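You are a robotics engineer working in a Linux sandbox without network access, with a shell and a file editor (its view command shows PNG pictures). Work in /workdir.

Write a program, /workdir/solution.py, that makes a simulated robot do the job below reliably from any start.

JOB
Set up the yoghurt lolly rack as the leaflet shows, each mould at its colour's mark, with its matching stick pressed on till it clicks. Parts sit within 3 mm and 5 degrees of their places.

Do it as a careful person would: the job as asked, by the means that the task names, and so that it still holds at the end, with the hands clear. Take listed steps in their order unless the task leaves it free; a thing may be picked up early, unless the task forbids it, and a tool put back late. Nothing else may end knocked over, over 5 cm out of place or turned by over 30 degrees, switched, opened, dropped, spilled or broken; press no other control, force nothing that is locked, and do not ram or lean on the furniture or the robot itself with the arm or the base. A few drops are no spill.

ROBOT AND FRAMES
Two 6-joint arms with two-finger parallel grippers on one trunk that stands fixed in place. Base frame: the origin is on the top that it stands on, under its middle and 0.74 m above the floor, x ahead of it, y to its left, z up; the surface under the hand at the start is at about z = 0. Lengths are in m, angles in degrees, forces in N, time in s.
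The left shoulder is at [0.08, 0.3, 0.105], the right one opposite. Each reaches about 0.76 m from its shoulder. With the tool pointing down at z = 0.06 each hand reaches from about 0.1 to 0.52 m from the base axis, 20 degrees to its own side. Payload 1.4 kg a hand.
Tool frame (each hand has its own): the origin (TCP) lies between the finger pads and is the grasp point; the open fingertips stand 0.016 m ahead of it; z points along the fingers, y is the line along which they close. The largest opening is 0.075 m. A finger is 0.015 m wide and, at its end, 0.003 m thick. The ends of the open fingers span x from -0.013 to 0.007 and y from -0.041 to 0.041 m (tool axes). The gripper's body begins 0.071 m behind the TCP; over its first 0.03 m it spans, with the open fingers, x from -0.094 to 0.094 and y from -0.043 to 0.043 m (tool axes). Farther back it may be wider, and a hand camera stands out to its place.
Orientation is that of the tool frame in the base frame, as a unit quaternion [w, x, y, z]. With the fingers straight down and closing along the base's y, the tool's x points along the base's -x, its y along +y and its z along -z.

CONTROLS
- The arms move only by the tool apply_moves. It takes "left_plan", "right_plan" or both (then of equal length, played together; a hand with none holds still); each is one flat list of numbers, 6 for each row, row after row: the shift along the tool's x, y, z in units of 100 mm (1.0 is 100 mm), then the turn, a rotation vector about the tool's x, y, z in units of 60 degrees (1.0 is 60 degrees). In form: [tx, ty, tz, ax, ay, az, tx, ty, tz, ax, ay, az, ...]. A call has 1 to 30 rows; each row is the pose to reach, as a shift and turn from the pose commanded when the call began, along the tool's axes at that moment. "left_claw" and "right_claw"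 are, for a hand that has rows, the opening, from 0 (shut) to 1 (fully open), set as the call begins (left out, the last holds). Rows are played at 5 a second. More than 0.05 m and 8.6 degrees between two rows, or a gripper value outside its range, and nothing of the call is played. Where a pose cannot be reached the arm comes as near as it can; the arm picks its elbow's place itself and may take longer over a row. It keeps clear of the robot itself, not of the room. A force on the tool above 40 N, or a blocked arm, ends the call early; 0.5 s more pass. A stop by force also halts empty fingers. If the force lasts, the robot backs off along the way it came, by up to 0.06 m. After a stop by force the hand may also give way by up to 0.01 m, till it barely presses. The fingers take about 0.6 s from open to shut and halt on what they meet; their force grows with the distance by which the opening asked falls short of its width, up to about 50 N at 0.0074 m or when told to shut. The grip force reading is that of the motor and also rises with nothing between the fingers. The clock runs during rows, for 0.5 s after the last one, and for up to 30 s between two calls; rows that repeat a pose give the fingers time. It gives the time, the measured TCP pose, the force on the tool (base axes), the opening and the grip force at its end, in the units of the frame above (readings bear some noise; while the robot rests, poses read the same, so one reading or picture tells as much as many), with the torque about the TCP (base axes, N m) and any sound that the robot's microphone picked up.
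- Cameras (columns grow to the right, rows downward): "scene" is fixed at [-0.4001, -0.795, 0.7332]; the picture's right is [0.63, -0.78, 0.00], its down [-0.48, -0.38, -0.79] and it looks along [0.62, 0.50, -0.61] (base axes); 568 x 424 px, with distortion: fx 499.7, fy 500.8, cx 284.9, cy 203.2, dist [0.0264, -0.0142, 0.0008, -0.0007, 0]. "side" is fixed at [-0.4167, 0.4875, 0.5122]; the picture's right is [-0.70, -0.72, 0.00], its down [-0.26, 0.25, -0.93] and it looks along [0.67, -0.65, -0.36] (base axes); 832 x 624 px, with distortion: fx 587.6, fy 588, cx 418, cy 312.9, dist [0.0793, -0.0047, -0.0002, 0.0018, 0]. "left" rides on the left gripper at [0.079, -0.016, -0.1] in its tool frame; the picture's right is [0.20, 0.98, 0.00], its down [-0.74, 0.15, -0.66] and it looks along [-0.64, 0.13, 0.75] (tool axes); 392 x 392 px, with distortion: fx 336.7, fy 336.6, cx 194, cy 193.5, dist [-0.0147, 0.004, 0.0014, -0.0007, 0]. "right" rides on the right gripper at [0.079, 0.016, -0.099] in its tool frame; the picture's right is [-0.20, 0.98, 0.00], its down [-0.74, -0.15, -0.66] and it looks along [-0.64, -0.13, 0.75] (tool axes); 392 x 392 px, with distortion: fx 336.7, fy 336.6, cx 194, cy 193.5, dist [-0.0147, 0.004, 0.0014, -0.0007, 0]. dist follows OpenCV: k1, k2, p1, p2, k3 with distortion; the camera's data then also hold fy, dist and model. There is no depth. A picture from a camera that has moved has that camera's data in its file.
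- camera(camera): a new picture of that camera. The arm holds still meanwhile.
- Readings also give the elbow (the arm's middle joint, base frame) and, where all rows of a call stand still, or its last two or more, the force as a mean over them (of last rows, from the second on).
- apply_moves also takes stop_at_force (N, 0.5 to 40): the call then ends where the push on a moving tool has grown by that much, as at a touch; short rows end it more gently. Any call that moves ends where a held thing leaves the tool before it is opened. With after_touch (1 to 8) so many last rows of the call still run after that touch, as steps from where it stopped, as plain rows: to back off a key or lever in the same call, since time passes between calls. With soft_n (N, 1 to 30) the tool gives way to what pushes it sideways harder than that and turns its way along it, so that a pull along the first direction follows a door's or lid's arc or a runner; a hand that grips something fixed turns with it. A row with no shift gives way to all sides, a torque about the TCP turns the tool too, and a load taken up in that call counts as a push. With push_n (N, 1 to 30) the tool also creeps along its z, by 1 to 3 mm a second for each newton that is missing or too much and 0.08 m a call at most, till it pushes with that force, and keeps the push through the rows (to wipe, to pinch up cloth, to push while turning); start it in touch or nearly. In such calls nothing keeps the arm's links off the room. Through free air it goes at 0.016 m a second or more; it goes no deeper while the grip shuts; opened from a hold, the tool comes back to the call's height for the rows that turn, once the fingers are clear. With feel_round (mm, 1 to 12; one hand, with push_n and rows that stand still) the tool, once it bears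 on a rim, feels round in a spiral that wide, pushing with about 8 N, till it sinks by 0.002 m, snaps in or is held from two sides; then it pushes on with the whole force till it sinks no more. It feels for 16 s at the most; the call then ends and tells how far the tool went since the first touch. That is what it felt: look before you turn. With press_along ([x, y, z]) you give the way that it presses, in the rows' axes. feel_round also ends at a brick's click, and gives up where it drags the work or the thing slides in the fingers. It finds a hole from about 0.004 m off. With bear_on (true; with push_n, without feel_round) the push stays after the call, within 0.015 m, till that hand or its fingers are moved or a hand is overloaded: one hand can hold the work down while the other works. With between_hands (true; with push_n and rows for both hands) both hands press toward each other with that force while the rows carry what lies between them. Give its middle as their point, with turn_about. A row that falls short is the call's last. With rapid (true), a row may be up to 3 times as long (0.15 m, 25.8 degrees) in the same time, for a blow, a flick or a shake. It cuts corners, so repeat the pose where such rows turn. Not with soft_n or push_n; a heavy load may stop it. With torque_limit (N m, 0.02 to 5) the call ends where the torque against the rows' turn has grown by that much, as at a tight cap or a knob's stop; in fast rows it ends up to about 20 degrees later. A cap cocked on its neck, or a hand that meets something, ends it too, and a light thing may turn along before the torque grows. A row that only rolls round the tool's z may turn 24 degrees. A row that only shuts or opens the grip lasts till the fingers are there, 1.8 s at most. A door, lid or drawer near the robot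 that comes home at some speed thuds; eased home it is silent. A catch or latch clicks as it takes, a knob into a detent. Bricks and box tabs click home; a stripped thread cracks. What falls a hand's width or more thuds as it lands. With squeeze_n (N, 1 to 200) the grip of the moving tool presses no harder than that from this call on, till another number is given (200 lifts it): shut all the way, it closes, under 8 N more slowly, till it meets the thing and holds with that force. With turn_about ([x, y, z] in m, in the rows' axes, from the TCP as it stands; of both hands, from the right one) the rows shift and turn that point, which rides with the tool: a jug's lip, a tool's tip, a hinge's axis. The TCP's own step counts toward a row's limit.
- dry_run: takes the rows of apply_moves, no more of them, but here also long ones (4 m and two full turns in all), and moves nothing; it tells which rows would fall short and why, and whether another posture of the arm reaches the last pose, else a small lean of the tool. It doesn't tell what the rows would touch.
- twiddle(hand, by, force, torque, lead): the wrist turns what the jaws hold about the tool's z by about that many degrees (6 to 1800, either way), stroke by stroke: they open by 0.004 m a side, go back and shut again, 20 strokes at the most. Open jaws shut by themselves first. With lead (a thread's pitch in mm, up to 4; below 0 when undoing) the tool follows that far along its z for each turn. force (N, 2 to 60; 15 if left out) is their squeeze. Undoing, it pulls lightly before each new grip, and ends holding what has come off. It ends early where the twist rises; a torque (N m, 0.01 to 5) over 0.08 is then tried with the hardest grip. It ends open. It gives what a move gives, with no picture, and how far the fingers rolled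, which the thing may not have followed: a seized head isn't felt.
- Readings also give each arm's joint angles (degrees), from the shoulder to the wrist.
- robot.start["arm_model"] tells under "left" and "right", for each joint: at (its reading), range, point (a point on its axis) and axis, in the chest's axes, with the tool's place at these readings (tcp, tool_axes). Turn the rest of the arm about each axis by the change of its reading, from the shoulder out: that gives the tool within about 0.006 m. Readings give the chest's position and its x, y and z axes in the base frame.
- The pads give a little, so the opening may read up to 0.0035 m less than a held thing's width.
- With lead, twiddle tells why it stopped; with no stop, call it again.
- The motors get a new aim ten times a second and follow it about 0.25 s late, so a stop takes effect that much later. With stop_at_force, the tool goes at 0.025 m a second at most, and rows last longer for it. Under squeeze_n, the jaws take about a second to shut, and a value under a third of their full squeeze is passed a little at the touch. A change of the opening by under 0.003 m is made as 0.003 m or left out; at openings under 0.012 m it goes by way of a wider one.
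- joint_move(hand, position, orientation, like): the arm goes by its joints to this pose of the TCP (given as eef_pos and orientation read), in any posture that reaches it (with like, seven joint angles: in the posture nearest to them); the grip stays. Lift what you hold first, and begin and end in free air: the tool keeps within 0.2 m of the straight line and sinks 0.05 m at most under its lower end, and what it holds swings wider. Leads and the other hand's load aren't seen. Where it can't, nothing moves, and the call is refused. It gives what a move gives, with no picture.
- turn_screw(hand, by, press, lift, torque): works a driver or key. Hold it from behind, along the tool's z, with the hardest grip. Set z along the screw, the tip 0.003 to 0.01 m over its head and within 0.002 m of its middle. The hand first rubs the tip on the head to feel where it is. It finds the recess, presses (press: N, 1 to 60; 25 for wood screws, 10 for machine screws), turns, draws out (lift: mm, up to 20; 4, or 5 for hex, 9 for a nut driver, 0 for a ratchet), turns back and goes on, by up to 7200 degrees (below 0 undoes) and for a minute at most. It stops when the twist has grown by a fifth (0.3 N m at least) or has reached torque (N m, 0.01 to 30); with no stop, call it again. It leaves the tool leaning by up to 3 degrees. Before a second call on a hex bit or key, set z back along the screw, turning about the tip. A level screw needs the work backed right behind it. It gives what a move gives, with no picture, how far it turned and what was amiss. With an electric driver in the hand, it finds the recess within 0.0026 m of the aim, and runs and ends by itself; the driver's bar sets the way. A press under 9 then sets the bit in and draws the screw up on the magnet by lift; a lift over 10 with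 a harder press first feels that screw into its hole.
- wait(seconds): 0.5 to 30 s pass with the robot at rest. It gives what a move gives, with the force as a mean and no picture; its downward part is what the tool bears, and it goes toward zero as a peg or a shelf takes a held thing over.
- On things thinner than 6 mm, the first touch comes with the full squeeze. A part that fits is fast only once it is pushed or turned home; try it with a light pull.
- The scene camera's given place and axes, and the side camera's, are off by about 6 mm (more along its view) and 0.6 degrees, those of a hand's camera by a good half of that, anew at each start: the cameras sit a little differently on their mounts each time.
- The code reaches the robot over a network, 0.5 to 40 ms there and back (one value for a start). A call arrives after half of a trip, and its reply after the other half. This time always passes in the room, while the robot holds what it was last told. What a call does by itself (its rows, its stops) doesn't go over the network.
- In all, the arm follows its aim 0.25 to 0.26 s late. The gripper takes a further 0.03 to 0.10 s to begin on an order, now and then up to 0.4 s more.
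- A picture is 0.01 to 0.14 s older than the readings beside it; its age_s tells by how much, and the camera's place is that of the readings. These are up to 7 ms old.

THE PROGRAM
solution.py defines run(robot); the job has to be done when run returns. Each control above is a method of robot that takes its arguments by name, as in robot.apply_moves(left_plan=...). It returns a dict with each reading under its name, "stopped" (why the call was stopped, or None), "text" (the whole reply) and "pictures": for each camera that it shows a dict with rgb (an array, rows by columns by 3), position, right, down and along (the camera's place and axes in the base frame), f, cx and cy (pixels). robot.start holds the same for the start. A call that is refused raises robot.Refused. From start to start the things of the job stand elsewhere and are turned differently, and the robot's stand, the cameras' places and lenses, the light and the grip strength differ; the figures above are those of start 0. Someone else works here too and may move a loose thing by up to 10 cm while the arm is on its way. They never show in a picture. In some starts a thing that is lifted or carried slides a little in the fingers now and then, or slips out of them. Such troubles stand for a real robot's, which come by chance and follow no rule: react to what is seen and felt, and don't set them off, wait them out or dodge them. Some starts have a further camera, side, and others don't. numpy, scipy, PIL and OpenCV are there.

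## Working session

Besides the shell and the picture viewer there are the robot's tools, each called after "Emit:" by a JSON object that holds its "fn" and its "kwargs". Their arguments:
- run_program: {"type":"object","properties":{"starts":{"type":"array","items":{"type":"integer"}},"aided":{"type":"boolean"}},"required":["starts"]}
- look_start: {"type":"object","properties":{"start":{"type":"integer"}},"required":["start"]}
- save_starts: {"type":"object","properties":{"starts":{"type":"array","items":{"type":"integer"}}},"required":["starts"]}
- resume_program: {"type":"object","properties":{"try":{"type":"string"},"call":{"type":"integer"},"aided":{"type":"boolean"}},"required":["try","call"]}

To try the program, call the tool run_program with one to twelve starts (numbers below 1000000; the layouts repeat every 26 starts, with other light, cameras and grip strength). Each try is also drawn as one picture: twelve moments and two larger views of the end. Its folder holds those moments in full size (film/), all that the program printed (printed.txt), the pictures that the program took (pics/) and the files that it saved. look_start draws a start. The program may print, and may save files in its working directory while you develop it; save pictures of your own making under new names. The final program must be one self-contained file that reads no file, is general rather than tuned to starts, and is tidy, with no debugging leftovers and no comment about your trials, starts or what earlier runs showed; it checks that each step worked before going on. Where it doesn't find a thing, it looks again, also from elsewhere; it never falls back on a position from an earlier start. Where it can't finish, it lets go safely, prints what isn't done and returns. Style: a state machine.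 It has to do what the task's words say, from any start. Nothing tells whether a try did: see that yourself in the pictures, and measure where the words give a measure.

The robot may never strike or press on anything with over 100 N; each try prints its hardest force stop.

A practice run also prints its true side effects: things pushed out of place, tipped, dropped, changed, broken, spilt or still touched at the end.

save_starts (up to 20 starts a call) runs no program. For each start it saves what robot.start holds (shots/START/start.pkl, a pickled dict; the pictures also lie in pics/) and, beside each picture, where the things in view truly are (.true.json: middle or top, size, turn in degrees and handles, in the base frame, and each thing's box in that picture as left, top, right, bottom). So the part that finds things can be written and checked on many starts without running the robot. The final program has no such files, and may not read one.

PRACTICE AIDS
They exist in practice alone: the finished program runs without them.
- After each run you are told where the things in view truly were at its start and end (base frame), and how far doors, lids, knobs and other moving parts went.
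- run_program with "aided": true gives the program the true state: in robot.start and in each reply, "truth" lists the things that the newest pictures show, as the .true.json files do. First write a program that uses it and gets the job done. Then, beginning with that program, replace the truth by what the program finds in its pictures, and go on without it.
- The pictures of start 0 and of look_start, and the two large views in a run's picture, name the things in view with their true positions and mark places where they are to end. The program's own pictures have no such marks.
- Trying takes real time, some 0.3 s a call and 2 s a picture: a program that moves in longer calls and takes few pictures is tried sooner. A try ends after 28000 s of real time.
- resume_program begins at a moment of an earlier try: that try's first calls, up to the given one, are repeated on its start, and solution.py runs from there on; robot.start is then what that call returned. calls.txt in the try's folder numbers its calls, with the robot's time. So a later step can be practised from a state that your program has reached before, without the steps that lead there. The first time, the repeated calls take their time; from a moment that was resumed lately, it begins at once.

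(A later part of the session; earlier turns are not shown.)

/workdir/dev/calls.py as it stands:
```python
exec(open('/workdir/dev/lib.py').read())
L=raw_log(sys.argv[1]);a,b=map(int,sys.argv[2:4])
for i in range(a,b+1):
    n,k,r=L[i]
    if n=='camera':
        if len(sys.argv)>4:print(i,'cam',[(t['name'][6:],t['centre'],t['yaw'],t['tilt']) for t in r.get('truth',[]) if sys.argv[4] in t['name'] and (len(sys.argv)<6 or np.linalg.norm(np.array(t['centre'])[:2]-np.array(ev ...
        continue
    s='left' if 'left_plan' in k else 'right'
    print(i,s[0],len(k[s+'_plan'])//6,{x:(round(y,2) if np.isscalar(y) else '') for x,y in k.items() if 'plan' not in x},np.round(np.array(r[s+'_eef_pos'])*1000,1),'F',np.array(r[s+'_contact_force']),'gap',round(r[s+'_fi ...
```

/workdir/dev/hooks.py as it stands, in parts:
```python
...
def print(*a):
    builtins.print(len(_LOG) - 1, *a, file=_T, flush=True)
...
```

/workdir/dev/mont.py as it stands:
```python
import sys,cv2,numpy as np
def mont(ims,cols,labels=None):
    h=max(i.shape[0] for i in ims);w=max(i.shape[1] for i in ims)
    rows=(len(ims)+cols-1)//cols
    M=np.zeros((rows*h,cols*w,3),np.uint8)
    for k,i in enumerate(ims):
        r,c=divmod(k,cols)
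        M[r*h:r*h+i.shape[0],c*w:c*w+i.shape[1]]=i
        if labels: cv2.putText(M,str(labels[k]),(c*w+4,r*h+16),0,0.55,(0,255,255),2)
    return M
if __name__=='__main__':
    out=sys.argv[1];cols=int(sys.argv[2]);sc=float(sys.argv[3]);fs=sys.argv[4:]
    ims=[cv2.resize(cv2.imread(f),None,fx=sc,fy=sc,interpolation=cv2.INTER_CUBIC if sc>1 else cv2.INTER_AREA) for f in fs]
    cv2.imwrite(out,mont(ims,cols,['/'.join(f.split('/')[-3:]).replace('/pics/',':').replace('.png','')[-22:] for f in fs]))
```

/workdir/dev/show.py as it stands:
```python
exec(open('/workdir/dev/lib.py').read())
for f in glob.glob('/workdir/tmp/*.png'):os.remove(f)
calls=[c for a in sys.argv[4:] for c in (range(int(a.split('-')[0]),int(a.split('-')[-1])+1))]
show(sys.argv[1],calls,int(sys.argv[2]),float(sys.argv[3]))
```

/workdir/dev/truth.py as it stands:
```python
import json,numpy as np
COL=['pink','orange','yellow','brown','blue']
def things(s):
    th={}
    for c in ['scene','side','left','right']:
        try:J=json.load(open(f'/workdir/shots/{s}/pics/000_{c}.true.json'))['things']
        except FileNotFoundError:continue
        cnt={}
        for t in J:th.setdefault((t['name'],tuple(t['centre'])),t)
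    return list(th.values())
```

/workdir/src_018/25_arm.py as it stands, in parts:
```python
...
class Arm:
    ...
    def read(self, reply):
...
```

```bash
cd /workdir && cat src/45_search.py; cat dev/lib.py dev/p2.py
```

```text
# --------------------------------------------------------------------------
# Finding things whose place is unknown: rough guesses, then fits in all views.
# --------------------------------------------------------------------------

def resting(kind, rotation, support=0.0):
    """A part turned this way with its lowest point on a support, its middle over the origin."""
    corners = apply(rotation, np.vstack(PIECES[kind]))
    x, y, _ = (corners.max(0) + corners.min(0)) / 2
    return shift(-x, -y, support - corners[:, 2].min()) @ rotation


# How a part may rest: its pose, the span of headings that differ, and how surely it does so.
RESTS = {
    "mould": [(shift(), 180, LEVEL), (resting("mould", turn(X, 92.6 * DEG)), 360, ROUGHLY_LEVEL),
              (resting("mould", turn(Y, 93.7 * DEG)), 360, ROUGHLY_LEVEL)],
    "stick": [(shift(z=BLOCK_HEIGHT + PLUG_DEPTH), 180, ROUGHLY_LEVEL)] + [
        (resting("stick", turn(X, tilt * DEG)), 360, ROUGHLY_LEVEL) for tilt in (74, 90, 112)],
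}
TUMBLES = [turn(X, tilt * DEG) @ turn(Z, roll * DEG) for tilt in range(12, 180, 22) for roll in (0, 45, 90, 135)]
TUMBLED = spread(12, 12)


def blobs(mask, least):
    count, labels, stats, centres = cv2.connectedComponentsWithStats(mask.astype(np.uint8))
    order = sorted(range(1, count), key=lambda index: -stats[index, 4])[:8]
    return [(labels == index, centres[index]) for index in order if stats[index, 4] >= least]


def colour_mask(view, colour):
    return (view.features[CHANNELS[colour]] > 0.5) & ~view.covered


def plate_guesses(view, height):
    """Poses of the plate that put its colour marks on patches of their colours."""
    marks = [(index - 2, view.on_level(centre, height + PLATE_THICKNESS))
             for index, colour in enumerate(COLOURS) for _, centre in blobs(colour_mask(view, colour), 20)]
    guesses = []
    for (i, first), (j, second) in itertools.combinations(marks, 2):
        if i < j and abs(np.linalg.norm(second - first) / ((j - i) * PITCH) - 1) < 0.25:
            x, y, _ = (first + second) / 2
            pose = flat(x, y, np.arctan2(*(second - first)[1::-1]), height) @ shift(-(i + j) / 2 * PITCH, -0.0216)
            support = {k for k, point in marks
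                       if np.linalg.norm(apply(pose, (k * PITCH, 0.0216, PLATE_THICKNESS)) - point) < 0.016}
            guesses.append((len(support) + (j - i) / 10, pose))
    return distinct([pose for _, pose in best_of(guesses, len(guesses))], 3)


def distinct(poses, count):
    chosen = []
    for pose in poses:
        if all(np.any(np.greater(difference(pose, other), (0.025, 0.3))) for other in chosen):
            chosen.append(pose)
            if len(chosen) == count:
                break
    return chosen


def probes(kind):
    """Pairs of points of which the first is stronger than the second in the thing's channel."""
    if kind == "base":
        pairs = [((x, 0, 12), other) for x in (-96, -32, 32, 96)
                 for other in ((x - 32, 0, 10), (x + 32, 0, 10), (x, 33, 7), (x, -33, 7))]
        return np.array(pairs) * MM, "dark"
    length, width = (150, 190) if kind == "block" else (420, 297)
    edge = edge_loop(length, width, 0, (0, 0, 0), "wood", spacing=(length + width) / 9)
    pairs = edge[:, None, :3] + edge[:, None, 3:6] * [[-0.012], [0.012]]
    if kind == "block":
        return np.vstack([pairs, pairs + [0, 0, BLOCK_HEIGHT]]), "wood"
    return apply(SHEET, pairs), "light"


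def sweep_guesses(kind, views, spots, headings, known):
    """The poses on the table at which the views together agree best with the thing's probes."""
    pairs, channel = probes(kind)
    scores = np.zeros((len(headings), len(spots)), np.float32)
    for view in views:
        back = inverse(view.pose)
        seen = apply(back, np.c_[spots, np.zeros(len(spots))]).astype(np.float32)
        near = (np.abs(view.project(seen) - view.centre) < 0.8 * view.size).all(1) & (seen[:, 2] > 0.05)
        if not near.any():
            continue
        hidden = view.covered | (shadow(view, shift(), known) > 0)
        feature = np.where(hidden, np.nan, view.features[CHANNELS[channel]])
        camera = np.c_[np.diag(view.focal), view.centre]
        camera = np.r_[camera, [(0, 0, 1)]].astype(np.float32)
        for row, angle in zip(scores, headings):
            offsets = (apply(turn(Z, angle), pairs.reshape(-1, 3)) @ back[:3, :3].T).astype(np.float32)
            x, y, depth = (camera @ seen[near].T)[..., None] + (camera @ offsets.T)[:, None]
            depth = np.maximum(depth, np.float32(0.01))
            values = cv2.remap(feature, x / depth, y / depth, cv2.INTER_NEAREST, borderValue=np.nan)
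            steps = cv2.patchNaNs(values[:, ::2] - values[:, 1::2], 0)
            row[near] += np.clip(steps, -0.8, 0.8).sum(1)
    best = np.unravel_index(np.argsort(-scores, axis=None)[:400], scores.shape)
    return distinct([flat(*spots[spot], headings[angle]) for angle, spot in zip(*best)], 4)


def grid(frame, xs, ys, step):
    x, y = np.meshgrid(np.arange(*xs, step), np.arange(*ys, step))
    return apply(frame, np.c_[x.ravel(), y.ravel(), 0 * x.ravel()])[:, :2]


class Patch:
    """A patch of a part's colour in a view, against which outlines are matched."""

    def __init__(self, view, mask, centre, depth):
        self.view, self.centre = view, centre
        half = 0.075 / depth * view.focal[0]
        self.corner, self.scale = centre - half, 28 / half
        warp = np.c_[np.eye(2) * self.scale, (0.5 - self.corner) * self.scale - 0.5]
        self.target, self.shown = (cv2.warpAffine(pixels.astype(np.float32), warp, (56, 56))
                                   for pixels in (mask, ~view.covered))
        self.middle = centroid(self.target)

    def draw(self, pieces, pose):
        return shadow(self.view, pose, pieces, self.corner, self.scale, self.target.shape) * self.shown

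    def overlap(self, drawn):
        return np.minimum(drawn, self.target).sum() / max(np.maximum(drawn, self.target).sum(), 1)

    def match(self, pieces, pose):
        """Slides a pose on its level till the outline lies on the patch; returns the overlap and the pose."""
        pixel, middle = self.centre, apply(pose, np.vstack(pieces)).mean(0)
        for _ in range(3):
            moved = shift(*(self.view.on_level(pixel, middle[Z]) - middle)) @ pose
            drawn = self.draw(pieces, moved)
            miss = self.middle - centroid(drawn)
            if not drawn.any() or np.abs(miss).max() < 0.7:
                break
            pixel = pixel + miss / self.scale
        return self.overlap(drawn), moved

    def resting_guesses(self, kind):
        """For each way in which a part may rest, the best poses with their overlap and doubt."""
        for rest, span, doubt in RESTS[kind]:
            pieces = PIECES[kind][::3] if rest[Z, Z] > 0.9 else PIECES[kind]
            matches = [self.match(pieces, turn(Z, angle * DEG) @ rest) for angle in range(0, span, 15)]
            yield from ((*match, doubt) for match in best_of(matches, 2))

    def tumbled_guesses(self, kind, height):
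        """The best poses of a part that is turned any way, with its middle at this height."""
        lowered = shift(z=-np.vstack(PIECES[kind])[:, Z].mean())
        matches = [self.match(PIECES[kind], flat(0, 0, angle * DEG, height) @ tumble @ lowered)
                   for tumble in TUMBLES for angle in range(0, 360, 20)]
        return [(*match, TUMBLED) for match in best_of(matches, 8)]


def centroid(mask):
    moments = cv2.moments(mask)
    return np.array([moments["m10"], moments["m01"]]) / max(moments["m00"], 1e-6)


def best_of(rated, count):
    return sorted(rated, key=lambda entry: -entry[0])[:count]


class Finder:
    """Searches a set of views, all taken since anything was last moved."""

    def __init__(self, world, views):
        self.world, self.views = world, views[-PICTURES_KEPT:]

    def merit(self, thing, pose, doubt, source=None):
        """Refines a guess; returns how well the views bear it out, and the best fit."""
        rough = doubt if doubt is TUMBLED else np.minimum(doubt, spread(7, 7))
        fits = [self.world.fit_at(view, thing, pose, rough) for view in ([source] if source else self.views)]
        first = max(fits, key=lambda fit: fit.count * fit.share ** 2)
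        if not first.good(0.5):
            return 0, first
        pose = first.room_pose()
        fits = [first] + [self.world.fit_at(view, thing, pose, np.minimum(doubt, spread(3, 2)))
                          for view in self.views if view is not first.view]
        return sum(min(fit.count, 100) * fit.showing * (fit.share - 0.55) for fit in fits), first

    def accept(self, guesses):
        """Puts a thing at the best of the guesses (thing, pose, doubt, source), if one is good."""
        rated = [(*self.merit(*guess), guess) for guess in guesses]
        merit, fit, guess = max(rated, key=lambda rating: rating[0], default=(0, None, None))
        if merit > 12:
            self.world.put(*guess[:3], fit)
            self.survey([guess[0]])
        return merit > 12

    def survey(self, things):
        """Fits these things in every view, and adjusts."""
        for view in self.views:
            rough = self.world.aim_error(view) > 0.7 * DEG
            if any([self.world.sight(view, thing).good() for thing in things if thing.place]) and rough:
                self.world.adjust(2)
        self.world.adjust(2)

    def plate(self):
        world, plate = self.world, self.world.plate
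        heights = (PLATE_ON_REST, 0, PLATE_ON_POSTS) if world.rest.place else (PLATE_ON_REST,)
        fits = [(world.fit_at(view, plate, pose, np.minimum(LEVEL, spread(3, 3))), height)
                for view in self.views for height in heights for pose in plate_guesses(view, height)]
        fits = [(fit, height) for fit, height in fits if fit.good(0.7) and fit.count > 100]
        if fits:
            best, height = max(fits, key=lambda pair: pair[0].count * pair[0].share ** 3)
            pose = best.room_pose()
            world.put(plate, flat(*pose[:2, 3], heading(pose), height), LEVEL, best)
            self.survey([plate])
            if not world.rest.place:
                world.put(world.rest, shift(z=-height) @ plate.pose, LEVEL)

    def large(self, thing):
        """The base, the block or the leaflet, which stand round the plate."""
        frame = self.world.rest.pose
        if thing.kind == "leaflet":
            spots = grid(frame, (-0.25, 0.25), (0.02, 0.3), 0.01)
            headings = heading(frame) + np.arange(-24, 25, 2) * DEG
        elif thing.kind == "base":
            spots, headings = grid(frame, (-0.3, 0.3), (-0.4, 0.1), 0.008), np.arange(0, 180, 4) * DEG
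        else:
            spots, headings = grid(frame, (-0.7, 0.7), (-0.5, 0.3), 0.012), np.arange(0, 180, 8) * DEG
        others = [other for other in (self.world.plate, self.world.leaflet) if other.place]
        known = [apply(other.pose, other.model.corners) for other in others]
        room = Boxes([part for other in others for part in other.boxes()])
        spots = spots[room.distances(np.c_[spots, np.full(len(spots), 0.015)]).min(0) > 0.035]
        poses = sweep_guesses(thing.kind, self.views, spots, headings, known)
        self.accept([(thing, pose, LEVEL) for pose in poses])

    def recount(self):
        """Makes sure that the base has not been taken to stand one pocket farther along."""
        base = self.world.base
        poses = [base.pose @ shift(step * PITCH) for step in (0, -1, 1)]
        best = np.argmax([self.merit(base, pose, LEVEL)[0] for pose in poses])
        if best:
            self.accept([(base, poses[best], LEVEL)])

    def patches(self, colour):
        """Patches of a colour that are large enough for a part and not yet explained, largest first."""
        world, found = self.world, []
        for view in self.views:
            world.mask_wood(view)
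            explained = cv2.dilate(world.coloured(view, colour), np.ones((7, 7), np.uint8))
            mask = colour_mask(view, colour) & (explained == 0)
            mask = cv2.morphologyEx(mask.astype(np.uint8), cv2.MORPH_CLOSE, np.ones((3, 3), np.uint8))
            for patch, centre in blobs(mask, 60):
                spot = view.on_level(centre, 0.04)
                depth = np.linalg.norm(spot - view.pose[:3, 3])
                area = patch.sum() * depth ** 2 / view.focal.prod()
                if 450e-6 < area < 8000e-6 and world.on_table(spot) and not self.printed(view, patch):
                    rim = cv2.dilate(patch.astype(np.uint8), np.ones((3, 3), np.uint8)).astype(bool) & ~patch
                    whole = view.shows(np.argwhere(rim)[:, ::-1]).mean()
                    found.append((np.sqrt(patch.sum()) * whole ** 4, view, patch, centre, depth))
        return [Patch(*patch[1:]) for patch in best_of(found, 6)]

    def printed(self, view, patch):
        leaflet = self.world.leaflet
        return leaflet.place and shadow(view, leaflet.pose, leaflet.model.pieces)[patch].mean() > 0.95

    def height_of(self, patch, colour):
        """The height at which the other views show the most of this colour on the ray through a patch."""
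        heights, votes = np.arange(0.01, 0.15, 0.004), 0
        points = np.array([patch.view.on_level(patch.centre, height) for height in heights])
        for view in self.views:
            pixels = view.project(apply(inverse(view.pose), points))
            votes = votes + (colour_mask(view, colour)[view.index(pixels)] - 0.3) * view.shows(pixels)
        return heights[votes > votes.max() - 0.1].mean()

    def guesses(self, thing, patch, thorough):
        """Likely poses of a part that shows as this patch, each with its doubt."""
        guesses = list(patch.resting_guesses(thing.kind))
        if thorough and thing.missing:
            guesses += patch.tumbled_guesses(thing.kind, self.height_of(patch, thing.colour))
        least = max(0.45 if thing.missing else 0.6, max(guess[0] for guess in guesses) - 0.15)
        guesses = [guess[1:] for guess in best_of(guesses, 10 if thorough else 4) if guess[0] > least]
        if self.world.support_of(thing).fitted:
            goal = self.world.goals(thing)[0]
            if patch.overlap(patch.draw(PIECES[thing.kind], goal)) > 0.2:
                guesses += [(goal, JUST_PUT), (shift(z=15 * MM) @ goal, PUSHED)]
        return guesses

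    def small(self, colour, thorough=False):
        """The mould and the stick of a colour, if the views do not show them at their places."""
        wanted = [thing for thing in self.world.things if thing.colour == colour and not thing.holder
                  and (thing.missing or not thing.fitted and not any(map(thing.shown_in, self.views)))]
        for rank, patch in enumerate(self.patches(colour) if wanted else ()):
            if self.accept([(thing, *guess, patch.view) for thing in wanted
                            for guess in self.guesses(thing, patch, thorough and rank < 2)]):
                return self.small(colour, thorough)

    def in_hand(self, thing):
        """A part that has turned in the fingers, in the newest view."""
        view, pieces = self.views[-1], PIECES[thing.kind]
        hand = view.pose @ inverse(view.arm.mount)
        twists = np.random.default_rng(0).normal(size=(1500, 6)) * spread(22, (9, 2, 9))
        centre = view.project(apply(inverse(view.arm.mount) @ thing.grip, np.vstack(pieces)).mean(0))
        patch = Patch(view, colour_mask(view, thing.colour), centre, 0.13)
        grips = [(patch.overlap(patch.draw(pieces, hand @ grip)), grip)
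                 for grip in (from_twist(twist) @ thing.grip for twist in twists)]
        fit = max((self.world.fit_held(view, thing, grip, spread(8, 5)) for _, grip in best_of(grips, 6)),
                  key=lambda fit: fit.count * fit.share ** 3)
        if fit.good(0.7):
            thing.fit, thing.grip, thing.misses = fit, view.arm.mount @ fit.pose, 0

    def everything(self, thorough):
        world = self.world
        if world.plate.missing:
            self.plate()
        if world.rest.place:
            for thing in (world.leaflet, world.base, world.block):
                if thing.missing:
                    self.large(thing)
            for colour in COLOURS:
                self.small(colour, thorough)
import os;os.environ["OPENBLAS_NUM_THREADS"]="1"
import glob,sys,pickle,json,time
sys.path.insert(0,'/workdir/dev')
for _f in sorted(glob.glob('/workdir/src/*.py')):exec(compile(open(_f).read(),_f,'exec'))
from mont import mont
from truth import things as true_things
np.set_printoptions(precision=3,suppress=True,linewidth=170)
U=np.array([1/DEG]*3+[1000]*3)
def start_of(s):return pickle.load(open(f'/workdir/shots/{s}/start.pkl','rb'))
def bgr(view,k=2,gain=1.3):return cv2.resize(np.clip(view.image[...,::-1]*gain,0,255).astype(np.uint8),None,fx=k,fy=k,interpolation=cv2.INTER_CUBIC)
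def dots(im,uv,k=2,col=(0,255,0),r=1):
    for u in np.clip(uv,-999,2999):cv2.circle(im,tuple(np.round((u+.5)*k-.5).astype(int).tolist()),r,col,-1)
def fproj(c,P):
    Xc=apply(inverse(camera_pose(c)),P);z=np.maximum(Xc[:,2],1e-3);x=Xc[:,0]/z;y=Xc[:,1]/z
    k1,k2,p1,p2,k3=c['dist'];r=np.minimum(x*x+y*y,1.5);g=1+k1*r+k2*r*r
    return np.c_[c['f']*x*g+c['cx'],c['fy']*y*g+c['cy']],z
def boxedges(im,c,boxes,k,col):
    for pose,h,r in boxes:
        V=np.array(list(itertools.product((-1,1),repeat=3)))*(np.minimum(h,1)+r)
        for i in range(8):
            for b in(1,2,4):
                if not i&b:
                    uv,z=fproj(c,apply(pose,np.linspace(V[i],V[i|b],10)))
                    if (z>.05).all():cv2.polylines(im,[np.round(np.clip(uv,-3000,3000)*k).astype(np.int32)],False,col,1,cv2.LINE_AA)
def true_pose(t):
    n=t['name'];yaw=t['yaw']*DEG;x,y,z=t['centre']
    if n=='leaflet':return flat(x,y,yaw)@shift(y=-.0965)
    if n=='slotted plate':return flat(x,y,yaw,z-.004)
    if n=='lolly mould' and t['tilt']<20:return flat(x,y,yaw,z-.0425)
    if n=='lolly stick' and t['tilt']<20:return flat(x,y,yaw,z+.0075)
    if n in('lolly mould','lolly stick'):return None
    return flat(x,y,yaw)
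def replay(run):
    "yields (reply with readings, side, picture)"
    last=None
    for tag,r in pickle.load(open(f'/workdir/runs/{run}/log.pkl','rb')):
        if tag[0]!='pic':last=r
        elif tag[1] in('left','right') and last:yield last,tag[1],r['pictures'][tag[1]]
NAMES={'plate':'slotted plate','base':'rack base','block':'stick block','leaflet':'leaflet','mould':'lolly mould','stick':'lolly stick'}
def centre_of(th):
    c={'mould':(0,0,.0425),'stick':(0,0,-.008),'plate':(0,0,.004),'base':(0,0,.033),'block':(0,0,.028),'leaflet':(0,.0965,.133)}[th.kind];return apply(th.pose,c)
def compare(w,T):
    "errors of the located things against truth, after removing the common shift"
    out=[];pairs=[]
    for th in w.things:
        if th.kind=='rest':continue
        if not th.place:out.append(f'{th.name}:MISSING');continue
        c=centre_of(th);t=min([t for t in T if t['name']==NAMES[th.kind]],key=lambda t:np.linalg.norm(c-t['centre']));pairs.append((th,c,t))
    if not pairs:return ' '.join(out)
    A=np.array([np.r_[c[:2],1] for _,c,_ in pairs]);B=np.array([t['centre'][:2] for _,_,t in pairs]);k=np.linalg.norm(A[:,:2]-B,axis=1)<.04
    M=cv2.estimateAffinePartial2D(A[k,:2],B[k],method=cv2.LMEDS)[0] if k.sum()>2 else np.eye(3)[:2]
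    for (th,c,t),a,b in zip(pairs,A,B):
        e=np.r_[M@a-b,c[2]-t['centre'][2]]*1000;yaw=(heading(th.pose)/DEG+np.degrees(np.arctan2(M[1,0],M[0,0]))-t['yaw']+90)%180-90;tilt=np.degrees(np.arccos(th.pose[2,2]))-t['tilt']
        if np.linalg.norm(e)>4 or abs(yaw)>5 or abs(tilt)>6:out.append(f"{th.name}:{e.round(0)} yaw{yaw:.0f} tilt{tilt:.0f}/{t['tilt']}")
    return f'shift {np.median(A[:,:2]-B,0).round(3)} scale {np.hypot(*M[0,:2]):.3f} '+' '.join(out)
def load_log(run):
    L=pickle.load(open(f'/workdir/runs/{run}/log.pkl','rb'))
    for n,k,r in L[1:]:
        for p in r['pictures'].values():p['rgb']=cv2.imdecode(p['rgb'],1)
    return L
def views_of(run,w=None):
    L=load_log(run);w=w or World(L[0][2]);V=[]
    for n,k,r in L[1:]:
        if n=='camera':
            a=w.arms[k['camera']=='right'];V.append(w.add_view(r['pictures'][a.side],a))
        else:
            for a in w.arms:
                if a.side+'_plan' in k:a.read(r)
    return w,V
def overlay(w,v,k=1.0):
    im=bgr(v,k)
    for th in w.things:
        if (th.place or th.holder) and th.model:
            Z=inverse(v.pose)@th.pose
            if apply(Z,th.model.corners)[:,2].max()>.05:
                P=apply(Z,th.model.trace(v,Z)[0]);P=P[P[:,2]>.03];dots(im,v.project(P),k,(0,255,0) if any(p is th.place for p,_,_ in v.sightings) else(0,0,255),0)
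    return im
def load_snaps(run):return {s['call']:s for s in pickle.load(open(f'/workdir/runs/{run}/snap.pkl','rb'))}
def raw_log(run):return pickle.load(open(f'/workdir/runs/{run}/log.pkl','rb'))
def picture_at(L,i):
    (side,p),=L[i][2]['pictures'].items();return side,{**p,'rgb':cv2.imdecode(p['rgb'],1) if p['rgb'].ndim<3 else p['rgb']}
def world_at(L,s):
    "a world like the snapshot's, and the snapshot's view"
    w=World(L[0][2]);side,p=picture_at(L,s['call']);arm=w.arms[side=='right']
    for a,e,q in zip(w.arms,s['errors'],s['q']):a.set_errors(e);a.q=q
    for t in w.things:
        d=s['things'].get(t.name)
        if d and d['held']:w.take(t,arm,GRASPS[t.kind][0],d['grip'])
        elif d:w.put(t,d['pose'],spread(.3,.5));t.misses=3*d['lost'];t.fitted=d['fitted']
    w.covariance[:110,:110]*=1e-4;arm.gap=s['gap'];v=View(p,arm,w.other(arm).boxes());v.pose=s['camera'];v.cover_gripper();w.mask_wood(v);return w,v
def show(run,calls,cols=4,k=1.0,out='a'):
    L=raw_log(run);S=load_snaps(run);ims=[]
    calls=[c for c in calls if c in S]
    for c in calls:
        s=S[c];w,v=world_at(L,s);im=bgr(v,k,1.15);y=32
        for f in s['fits']:
            dots(im,f['pixels'].astype(float),k,(0,255,0) if f['good'] else(0,0,255),1 if k>1.2 else 0)
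            if s['things'][f['name']]['held'] or not f['good']:cv2.putText(im,'%s n%d s%.2f !%.1f'%(f['name'],f['count'],f['share'],f['surprise']),(2,y),0,.4,(255,0,255),1);y+=13
        ims.append(im)
    cv2.imwrite(f'/workdir/tmp/{out}.png',mont(ims,cols,calls))
def rebuild(run,call):
    "world at the last snapshot before this call, with the arms as at this call"
    L=raw_log(run);S=load_snaps(run);c=max(k for k in S if k<=call);w,v=world_at(L,S[c])
    for i in range(1,call+1):
        n,k,r=L[i]
        for a in w.arms:
            if n=='apply_moves' and a.side+'_plan' in k:a.read(r)
    return w
def limiting(sp,q):
    fr=sp.arm.frames(q);out=[]
    for j,(link,b) in enumerate(sp.bodies):
        d=sp.boxes.distances(apply(fr[link],b[:,:3]))-b[:,3]
        if link<=1:d[-len(FOOT):]=1
        i,k=np.unravel_index(d.argmin(),d.shape);out.append((round(d.min()*1000),'body',j,'ball',int(k),'box',int(i),inverse(sp.boxes.backs[i])[:3,3].round(2)))
    return min(out,key=lambda o:o[0])
exec(open('/workdir/dev/lib.py').read())
run,call,name=sys.argv[1],int(sys.argv[2]),sys.argv[3]
w=rebuild(run,call);l,r=w.arms;print('L',(l.q/DEG).round(),'R',(r.q/DEG).round(),l.pose()[:3,3],r.pose()[:3,3])
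th=[t for t in w.things if t.name==name][0];cost,a,g,to=Planner(w,th).plan(w.goals(th));print(th.pose[:3,3],cost,a.side,g['pose'][:3,2],g['width'])
a.gap=g['width']+OPEN_BY;al=Space(w,a,a.gap,alone=True);before=th.pose@g['pose']@g['skew']@shift(z=-APPROACH);h=al.hover(before,.07);q=a.angles(before,3)[0]
print('hover',(h/DEG).round(),al.clearance(h[None]),limiting(al,h),'before',(q/DEG).round(),al.clearance(q[None]),limiting(al,q))
route=al.path(a.q,h);print('alone',route and (np.array(route)/DEG).round())
o=w.other(a);sp=Space(w,a,a.gap);print('with other',sp.clearance(h[None]),limiting(sp,h),sp.path(a.q,h) is not None)
if route:
    so=Space(w,o,o.gap);post=np.vstack([o.q,PARKED[so.clearance(PARKED)>MARGIN]]);ap=o.distances(post,a,postures_along(route,.05));print((post[:,0]/DEG).round(),(ap*1000).round())
    for i in np.argsort(-ap)[:4]:print((post[i]/DEG).round(),ap[i],so.path(o.q,post[i]) is not None)
```

```bash
cd /workdir && python dev/summ.py 018_start25 018_start14 018_start3 | cut -c1-260; cat dev/summ.py | head -30; cat tr.sh
```

```text
== 018_start25 t=869 calls 614 heard 386:snap 455:snap 523:snap 562:snap 601:snap
   stops {'stopped in row # (right hand): the force on the to': 3} max force 10 at 455
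   77 reach: no way for the left arm
   78 reach: no way for the left arm
   79 reach: no way for the left arm
   121 reach: no way for the right arm
   234 reach: no way for the left arm
   247 take: the hand met something on its way to the yellow mould
   253 reach: no way for the left arm
   75P 117piM 160orM 194brM 228blM 310yeM- 348yeM 392orS 422brS- 461brS 490blS- 529blS 568piS 607yeS
== 018_start14 t=683 calls 457 heard 233:thud, thud 294:snap 337:snap 406:snap 445:snap
   stops {'stopped in row # (right hand): the held thing left': 1} max force 14 at 406
   95 > ease pink mould l None
   233 carry: the right arm was stopped: stopped in row 6 (right hand): the held thing left the tool; the commanded pose is now the measured on
   240 locate: no way to move the blue mould
   241 locate: no way to move the blue mould
   241 locate: no way to move the blue mould
   241 locate: no way to move the blue mould
   456 Not done: blue mould, blue stick
   67P 111piM 147orM 185yeM 220brM 300orS 343yeS 412brS 451piS
== 018_start3 t=923 calls 667 heard 381:snap 514:snap 614:snap 652:snap
   stops {'stopped in row # (right hand): the force on the to': 5, 'stopped in row # (right hand): the held thing left': 1} max force 16 at 512
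   196 > ease brown mould r None
   207 > ease brown mould r None
   218 > ease brown mould r None
   229 > ease brown mould r None
   426 take: the right arm was stopped: stopped in row 6 (right hand): the held thing left the tool; the commanded pose is now the measured one
   530 take: the jaws missed the yellow stick
   537 locate: no way to move the yellow stick
   553 in hand search blue stick False
   553 carry: the blue stick does not show in the hand
   557 in hand search blue stick False
   557 carry: the blue stick does not show in the hand
   560 in hand search blue stick False
   560 carry: the blue stick does not show in the hand
   563 in hand search blue stick False
   563 carry: the blue stick does not show in the hand
   566 in hand search blue stick False
   566 carry: the blue stick does not show in the hand
   569 in hand search blue stick False
   569 carry: the blue stick does not show in the hand
   620 locate: no way to move the yellow stick
   658 locate: no way to move the yellow stick
   658 locate: no way to move the yellow stick
   666 Not done: yellow stick
   61P 94piM 128orM 162yeM 245brM- 279brM 314blM 347orS- 387orS 416brS- 474brS- 520piS 620blS 658brS
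exec(open('/workdir/dev/lib.py').read())
import re,collections
for run in sys.argv[1:]:
    L=raw_log(run);lines=open(f'/workdir/runs/{run}/trace.txt').read().splitlines()
    heard=[(i,str(r.get('heard'))) for i,(n,k,r) in enumerate(L) if r.get('heard')]
    print('==',run,'t=%d'%L[-1][2].get('time_s',0),'calls',len(L),'heard',' '.join(f'{i}:{h}' for i,h in heard))
    st=collections.Counter(re.sub(r'[\d.]+','#',str(r.get('stopped')))[:50] for n,k,r in L if r.get('stopped'))
    mf=max((np.linalg.norm(r[s+'_contact_force']),i) for i,(n,k,r) in enumerate(L) for s in('left','right') if s+'_contact_force' in r)
    print('   stops',dict(st),'max force %.0f at %d'%mf)
    for l in lines:
        if re.match(r'\d+ (\w+: |in hand search|Not done|Traceback|> ease|> loosen)',l) or re.search(r'rests .* False \w+$',l) and False:print('  ',l[:140])
    seq=[]
    for l in lines:
        m=re.match(r'(\d+) (\w+) (\w+) rests (.*) (\w+) (\w+) (\w+)$',l)
        if m:seq.append(f"{m[1]}{m[2][:2]}{m[3][0].upper()}{'' if m[6]=='True' else '-'}")
        m=re.match(r'(\d+) plate rests',l)
        if m:seq.append(m[1]+'P')
    print('  ',' '.join(seq))
# tr.sh RUN FROM TO : compact trace
awk -v a=${2:-0} -v b=${3:-99999} '$1+0>=a && $1+0<=b || $1+0==0 && a==0' /workdir/runs/$1/trace.txt | grep -v '^[0-9]* > \(locate\|take\|carry\|align\|lower\|press\|release\|recover\)' | sed -e 's/  */ /g; s/\[ /[/g; s/ \]/]/g; s/ mould/M/g; s/ stick/S/g; s/ None$//; s/-0\. /0 /g; s/\. / /g' | cut -c1-${W:-150}
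```

```bash
cd /workdir && sh tr.sh 018_start25 70 125; python dev/p2.py 018_start25 77 "yellow mould"; python dev/p2.py 018_start25 234 "yellow mould"
```

```text
70 plate down [0.4 0.2 0 -0.2 -0.5 0.7]
75 plate rests [0.4 0.1 0.1 -0.3 -0.4 1.] False True False
75 plan 6.2 left [0 8 21.] [0 -0.9 -0.4] 40 skew 0 True
76 > reach yellowM l 132.6
77 reach: no way for the left arm
77 plan 7.4 left [0 8 21.] [0 -0.9 -0.4] 40 skew 0 True
77 > reach yellowM l 133.7
78 reach: no way for the left arm
78 plan 8.6 left [0 8 21.] [0 -0.9 -0.4] 40 skew 0 True
78 > reach yellowM l 138.6
79 reach: no way for the left arm
79 plan 0.7 right [0 -1 83.] [0 0.2 -1.] 48 skew 0 [0.2 -0.04 0.01]
80 > reach pinkM r 148.1
92 pinkM taken [0.3 0.3 0.2 0 -0.5 2.2] gap 47.4 True
95 first look [0.5 -0.1 0.1 0.8 0.1 0.] (np.int64(154), np.float64(1.0))
95 plan 0.5 right [0 -1 85.] [0 0.2 -1.] 48 skew 0 [0.2 -0.04 0.01]
112 pinkM down [0.1 0 -0.1 0.1 0.7 0.1]
117 pinkM rests [-0.2 0.6 0.5 -0.4 0.9 -0.3] False True False
117 plan 2.2 right [0 4 82.] [0 -0.6 -0.8] 48 skew 0 [0.25 -0.09 0.01]
117 > reach orangeM r
121 reach: no way for the right arm
122 plan 2.7 right [-2 0 72.] [0.6 0 -0.8] 26 skew 0 [0.25 -0.09 0.01]
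122 > reach orangeM r 199.8
L [-124.  -34.  102.   70.   -4. -107.] R [-25. -30.  97.  78.   0.   1.] [-0.113  0.117  0.305] [ 0.223 -0.377  0.255]
[ 0.048 -0.162  0.011] 6.235508645852622 left [-0.    -0.927 -0.375] 0.04
hover [-96.  43.  46.  84. -19. -53.] [0.024] (24, 'body', 4, 'ball', 0, 'box', 49, array([-0.18,  0.  ,  0.47])) before [-96.  40.  66.  67. -19. -53.] [0.01] (10, 'body', 5, 'ball', 42, 'box', 22, array([ 0.03, -0.15,  0.01]))
alone None
with other [-0.045] (-45, 'body', 2, 'ball', 2, 'box', 55, array([-0.02, -0.26,  0.29])) True
L [-92.  40.  52.  82.  -5. -51.] R [  0. -48. 118.  70.  -0.   0.] [ 0.012 -0.14   0.114] [ 0.204 -0.301  0.204]
[ 0.047 -0.162  0.012] 5.141997541406266 left [-0.    -0.927 -0.375] 0.04
hover [-96.  41.  49.  83. -18. -52.] [0.023] (23, 'body', 4, 'ball', 0, 'box', 49, array([-0.18,  0.  ,  0.47])) before [-96.  39.  68.  66. -18. -53.] [0.01] (10, 'body', 5, 'ball', 42, 'box', 22, array([ 0.03, -0.15,  0.01]))
alone [[-92.  40.  52.  82.  -5. -51.]
 [-96.  41.  49.  83. -18. -52.]]
with other [0.023] (23, 'body', 4, 'ball', 0, 'box', 49, array([-0.18,  0.  ,  0.47])) True
[ 0.  0. 25. 25. 50.] [31. 31. 31. 32. 31.]
[ 25. -48. 118.  70.   0.   0.] 0.03213479199847029 True
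[  0. -48. 118.  70.  -0.   0.] 0.03100187047371855 True
[ 50. -15.  45.  70.   0.   0.] 0.030784629887776527 True
[  0. -48. 118.  70.   0.   0.] 0.030663189241372846 True
```

```bash
cd /workdir && sh tr.sh 018_start3 520 575; python dev/show.py 018_start3 5 1 521-570
```

```text
520 pinkS rests [0.1 -0.2 -0.2 0.3 1.8 1.3] True True False
520 plan 14.7 right [-10 0 37.] [1 0 -0.3] 8 skew 28 True
520 > reach yellowS r
530 yellowS taken [-0.2 0.2 0.3 0.9 1.4 1.3] gap 0.0 True
530 take: the jaws missed the yellowS
537 found yellowS [0.739 -0.505 0.016] up -0.38 moved 104
537 plan inf left [-3 0 22.] [0.9 0 0.5] 8 skew 0 [0.34 -0.34 0.09]
537 locate: no way to move the yellowS
538 plan 7.2 right [0 9 33.] [0 -0.9 -0.5] 21 skew 21 [0.28 -0.46 0.09]
538 > reach blueS r 729.9
549 blueS taken [0.6 -0.3 0 -2.2 -1 -0.9] gap 18.5 True
553 in hand search blueS False
553 carry: the blueS does not show in the hand
557 in hand search blueS False
557 carry: the blueS does not show in the hand
560 in hand search blueS False
560 carry: the blueS does not show in the hand
563 in hand search blueS False
563 carry: the blueS does not show in the hand
566 in hand search blueS False
566 carry: the blueS does not show in the hand
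569 in hand search blueS False
569 carry: the blueS does not show in the hand
```

View /workdir/tmp/a.png

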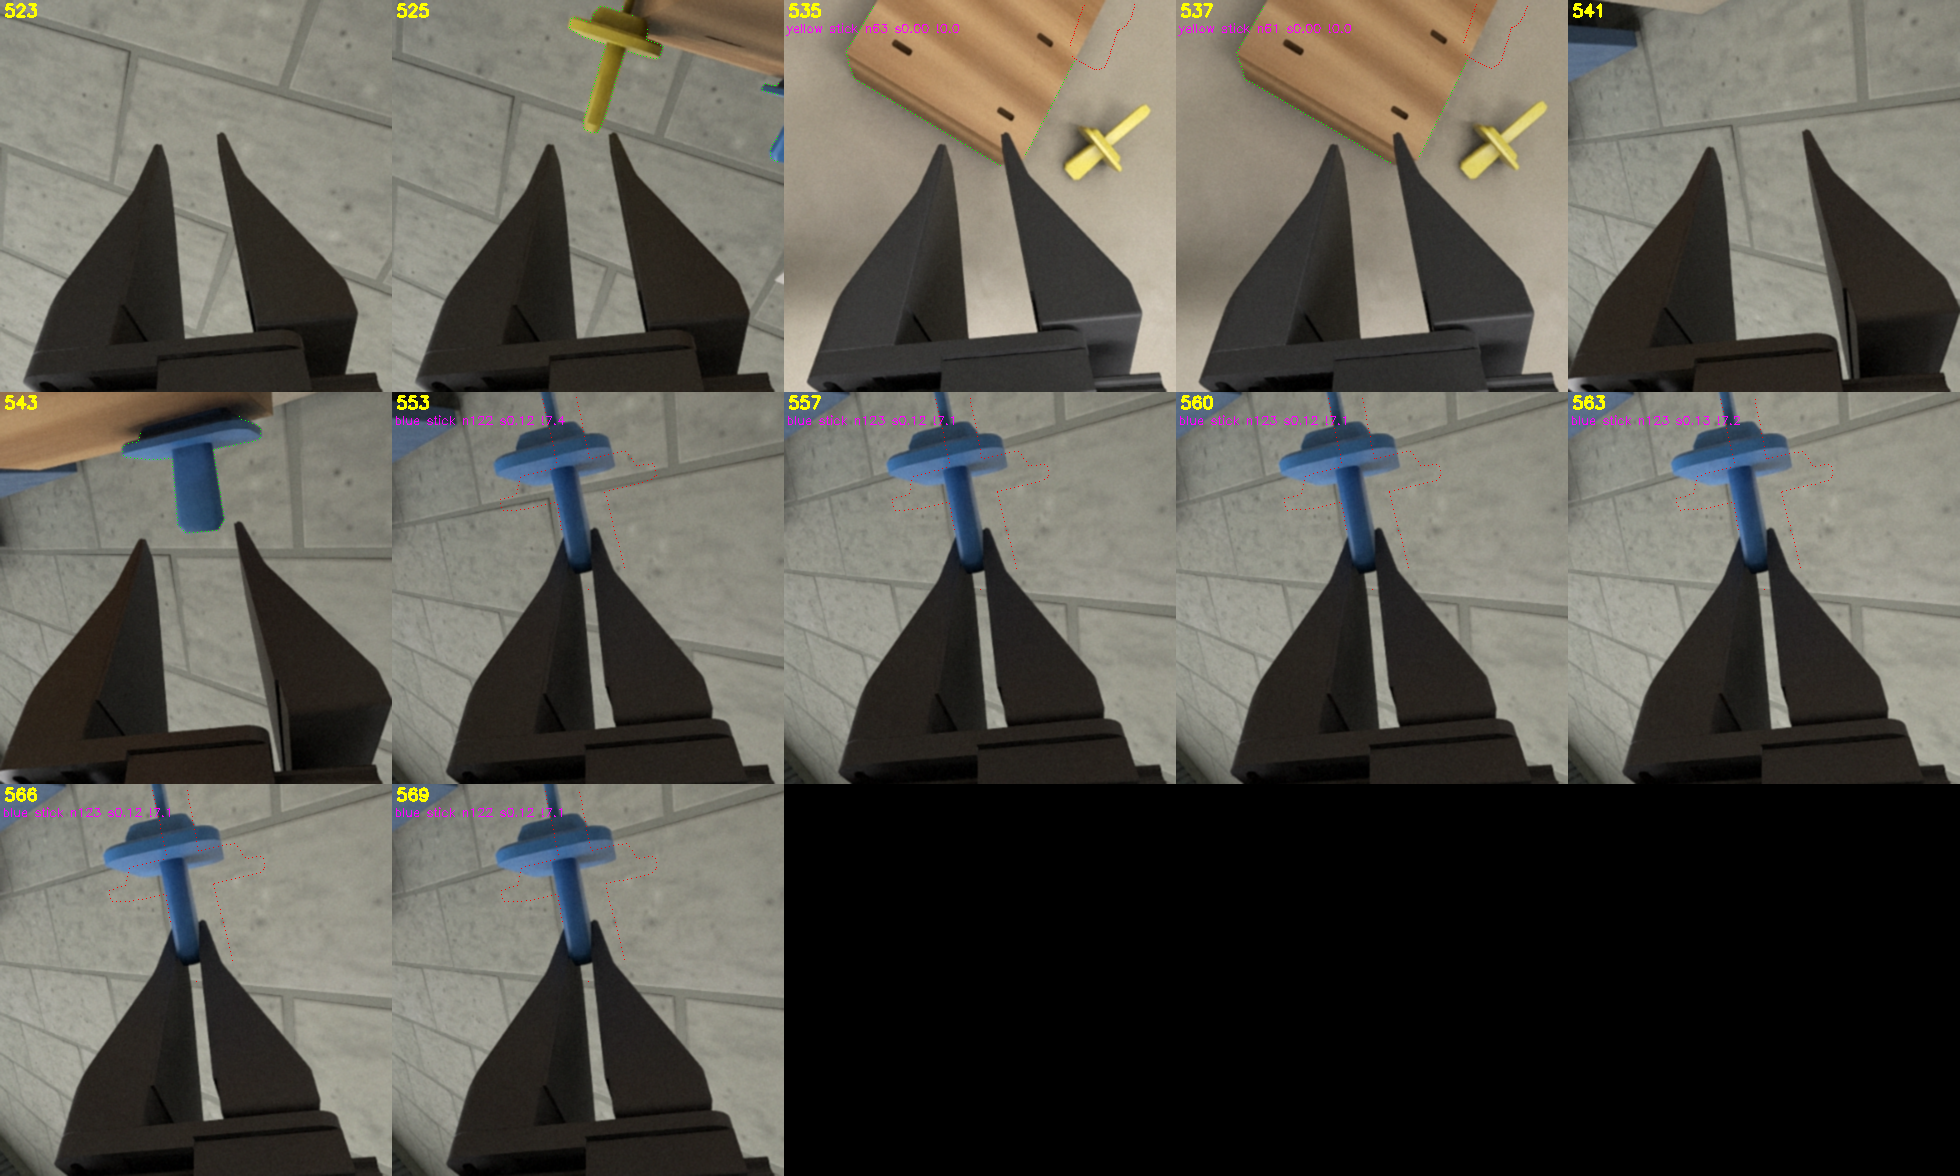

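```bash
cd /workdir && ls shots/3/pics; python - <<'E'
exec(open('/workdir/dev/lib.py').read())
for s in range(26):
    T=true_things(s)
    out=[]
    for t in T:
        if t['name'] in('lolly stick','lolly mould') and t['tilt']>20: out.append((t['name'][6:7],np.round(t['centre'],2).tolist(),round(t['tilt'])))
    b=[t for t in T if t['name']=='stick block']
    print(s,'block',b and np.round(b[0]['centre'][:2],2),out)
E
```

```text
000_left.json
000_left.png
000_left.true.json
000_right.json
000_right.png
000_right.true.json
000_scene.json
000_scene.png
000_scene.true.json
000_side.json
000_side.png
000_side.true.json
0 block [ 0.35 -0.55] [('s', [0.08, -0.49, 0.02], 90), ('s', [0.19, -0.69, 0.02], 90), ('s', [0.18, -0.44, 0.02], 90)]
1 block [ 0.29 -0.47] [('s', [0.11, -0.45, 0.02], 90), ('s', [0.36, -0.61, 0.02], 90), ('s', [0.1, -0.58, 0.02], 90)]
2 block [ 0.3  -0.53] [('s', [0.06, -0.47, 0.02], 90), ('s', [0.26, -0.73, 0.02], 90), ('s', [0.09, -0.59, 0.02], 90)]
3 block [ 0.69 -0.36] [('s', [0.46, -0.48, 0.02], 90), ('s', [0.58, -0.55, 0.02], 90)]
4 block [ 0.29 -0.27] [('s', [0.15, -0.24, 0.01], 74), ('s', [0.24, -0.45, 0.02], 90), ('s', [0.55, -0.18, 0.02], 90)]
5 block [ 0.31 -0.56] [('s', [0.13, -0.49, 0.02], 90), ('s', [0.1, -0.6, 0.02], 90)]
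6 block [ 0.39 -0.38] [('s', [0.26, -0.38, 0.02], 112), ('s', [0.31, -0.56, 0.02], 90)]
7 block [ 0.36 -0.56] [('s', [0.26, -0.48, 0.02], 90), ('s', [0.28, -0.68, 0.02], 90), ('s', [0.08, -0.47, 0.02], 90), ('s', [0.49, -0.55, 0.02], 112)]
8 block [ 0.36 -0.53] [('s', [0.12, -0.41, 0.02], 112), ('s', [0.13, -0.68, 0.02], 90), ('s', [-0.02, -0.41, 0.02], 90)]
9 block [ 0.32 -0.1 ] [('s', [0.28, 0.02, 0.02], 106), ('s', [0.06, 0.12, 0.02], 90), ('s', [0.16, -0.15, 0.02], 90)]
10 block [ 0.29 -0.47] [('m', [0.16, 0.17, 0.01], 88), ('s', [0.33, -0.34, 0.01], 74), ('s', [0.34, -0.66, 0.02], 112), ('s', [0.11, -0.47, 0.02], 90), ('s', [0.45, -0.4, 0.02], 90)]
11 block [ 0.61 -0.41] [('s', [0.7, -0.51, 0.02], 90), ('s', [0.49, -0.59, 0.02], 90), ('s', [0.76, -0.24, 0.02], 90)]
12 block [ 0.35 -0.59] [('s', [0.1, -0.49, 0.02], 90), ('s', [0.05, -0.62, 0.02], 90), ('s', [0.51, -0.58, 0.01], 74)]
13 block [ 0.61 -0.41] [('s', [0.35, -0.42, 0.02], 90), ('s', [0.58, -0.54, 0.02], 90), ('s', [0.72, -0.27, 0.02], 90)]
14 block [ 0.24 -0.52] [('s', [-0.02, -0.45, 0.02], 90), ('s', [0.36, -0.68, 0.02], 90), ('s', [0.09, -0.62, 0.02], 90)]
15 block [ 0.29 -0.36] [('s', [0.16, -0.51, 0.02], 90), ('s', [0.51, -0.36, 0.02], 90)]
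16 block [0.19 0.  ] [('s', [0.31, -0.18, 0.02], 90), ('s', [0.15, -0.19, 0.02], 90), ('s', [0.39, -0.04, 0.02], 112)]
17 block [ 0.24 -0.52] [('s', [0.31, -0.68, 0.02], 90), ('s', [0.4, -0.48, 0.02], 90)]
18 block [ 0.28 -0.15] [('s', [0.4, -0.3, 0.02], 90), ('s', [0.14, -0.21, 0.01], 74), ('s', [0.52, -0.11, 0.02], 90)]
19 block [ 0.29 -0.52] [('s', [0.36, -0.38, 0.01], 74), ('s', [0.34, -0.67, 0.02], 90), ('s', [0.12, -0.58, 0.02], 90), ('s', [0.46, -0.56, 0.02], 90)]
20 block [ 0.31 -0.55] [('s', [0.11, -0.5, 0.02], 90), ('s', [0.32, -0.72, 0.02], 90), ('s', [0.12, -0.7, 0.02], 90)]
21 block [ 0.24 -0.37] [('s', [0.32, -0.5, 0.02], 90), ('s', [0.12, -0.52, 0.02], 90), ('s', [0.48, -0.29, 0.02], 90)]
22 block [ 0.24 -0.5 ] [('s', [0.12, -0.49, 0.02], 90), ('s', [0.36, -0.38, 0.02], 90)]
23 block [ 0.35 -0.6 ] [('s', [0.14, -0.41, 0.02], 90), ('s', [0.17, -0.58, 0.02], 90)]
24 block [ 0.32 -0.59] [('s', [0.34, -0.43, 0.02], 112), ('s', [0.13, -0.52, 0.02], 90), ('s', [0.44, -0.52, 0.02], 90)]
25 block [ 0.54 -0.34] [('m', [0.02, -0.14, 0.01], 88), ('s', [0.22, -0.36, 0.02], 90), ('s', [0.41, -0.49, 0.02], 90), ('s', [0.59, -0.21, 0.02], 90)]
```

```bash
cd /workdir && grep -n "found\|moved" runs/018_start3/trace.txt | head -30; cat dev/hooks.py | head -60
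```

```text
2:14 found leaflet [ 0.52  -0.058 -0.   ] up 1.00 None
3:14 found base [ 0.333 -0.338 -0.   ] up 1.00 None
4:14 found block [ 0.691 -0.356 -0.   ] up 1.00 None
5:14 found pink mould [ 0.092 -0.153 -0.   ] up 1.00 None
6:14 found orange stick [ 0.456 -0.471  0.017] up 0.01 None
7:14 found yellow mould [ 0.292 -0.091 -0.   ] up 1.00 None
8:14 found brown stick [ 0.58  -0.533  0.017] up -0.03 None
9:14 found blue mould [ 0.28   0.041 -0.   ] up 1.00 None
10:16 found orange mould [ 0.109  0.    -0.   ] up 1.00 None
11:18 found brown mould [ 0.199  0.054 -0.   ] up 1.00 None
12:24 found pink stick [ 0.674 -0.316  0.063] up 1.00 None
13:24 found yellow stick [ 0.752 -0.415  0.062] up 1.00 None
14:24 found blue stick [ 0.736 -0.284  0.063] up 1.00 None
172:441 found brown stick [ 0.447 -0.264  0.018] up -0.36 moved 260
220:537 found yellow stick [ 0.739 -0.505  0.016] up -0.38 moved 104
254:578 found block [ 0.703 -0.34   0.   ] up 1.00 moved 17
255:578 found blue stick [ 0.557 -0.213  0.015] up 0.29 moved 186


# ---- development only: everything goes to files, little to the reply ----
import pickle, time, traceback, os, builtins
_T = open('trace.txt', 'w'); _LOG = []; _JOB = []
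def print(*a):
    builtins.print(len(_LOG) - 1, *a, file=_T, flush=True)
_now = lambda: len(_LOG) - 1
class Logged:
    def __init__(s, robot):
        s.robot, s.start, s.Refused = robot, robot.start, robot.Refused; _LOG.append(('start', {}, robot.start))
    def __getattr__(s, name):
        f = getattr(s.robot, name)
        def call(**k):
            r = f(**k); c = dict(r)
            c['pictures'] = {n: {**p, 'rgb': cv2.imencode('.png', np.ascontiguousarray(p['rgb']))[1]} for n, p in r.get('pictures', {}).items()}
            _LOG.append((name, k, c)); return r
        return call
def _wrap(name):
    f = getattr(Job, name)
    def g(s):
        print('>', name, s.thing and s.thing.name, s.arm and s.arm.side[0], _LOG[-1][2].get('time_s')); return f(s)
    g.__name__ = name; setattr(Job, name, g)
for _n in 'survey locate reach take carry align lower ease loosen press release recover inspect finish shuffle'.split():
    if hasattr(Job, _n): _wrap(_n)
def run(robot):
    r = Logged(robot); t = time.time(); c = time.process_time(); job = None
    try: job = Job(r); job.run()
    except Exception: print(traceback.format_exc()); builtins.print(traceback.format_exc()[-400:])
    finally:
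        pickle.dump(_LOG, open('log.pkl', 'wb')); pickle.dump(_SNAP, open('snap.pkl', 'wb'))
        builtins.print('fitted', job and sum(t.fitted for t in job.world.things), 'calls', len(_LOG), 'wall %.0f cpu %.0f' % (time.time() - t, time.process_time() - c))
```

```bash
cd /workdir && python dev/calls.py 018_start3 523 537 stick '(0.75,-0.42)' | cut -c1-230; ls runs/018_start3/film
```

```text
523 cam [('stick', [0.75, -0.423, 0.054], -143.0, 2)]
524 r 9 {} [ 719.5 -442.3  109.3] F [0.5 0.3 0.9] gap 22.0  
525 cam [('stick', [0.75, -0.423, 0.054], -143.0, 2)]
526 r 3 {} [ 731.1 -435.3  101.4] F [-2.3  0.9  0.3] gap 22.0  
527 r 2 {} [ 730.7 -433.    98.7] F [ 1.7 -1.1  0.9] gap 22.0  
528 r 2 {} [ 731.2 -433.   100.4] F [ 3.1  0.2 -0.6] gap 22.0  
529 r 3 {'stop_at_force': 10} [ 743.8 -428.4  100.5] F [-2.8  0.8 -0.6] gap 22.0  
530 r 2 {'squeeze_n': 10, 'right_claw': 0.0} [ 743.7 -429.    98.6] F [0.2 0.8 0. ] gap 0.0  
531 r 2 {'squeeze_n': 200, 'right_claw': 0.29} [ 743.4 -427.8   97.4] F [ 1.3 -1.1 -0.3] gap 22.0  
532 r 5 {} [ 718.5 -440.4  105.8] F [ 2.2 -0.6 -0.3] gap 22.0  
533 r 6 {} [ 717.9 -438.3  195.3] F [ 0.3  0.4 -0.9] gap 22.0  
534 r 29 {} [ 573.5 -449.   187.1] F [-2.1  1.8 -0.7] gap 22.0  
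535 cam []
536 r 3 {} [ 574.1 -449.4  184.3] F [-2.8  2.4  0. ] gap 22.0  
537 cam []
00_0s.png
01_49s.png
02_77s.png
03_117s.png
04_165s.png
05_233s.png
06_288s.png
07_400s.png
08_550s.png
09_723s.png
10_805s.png
11_923s.png
```

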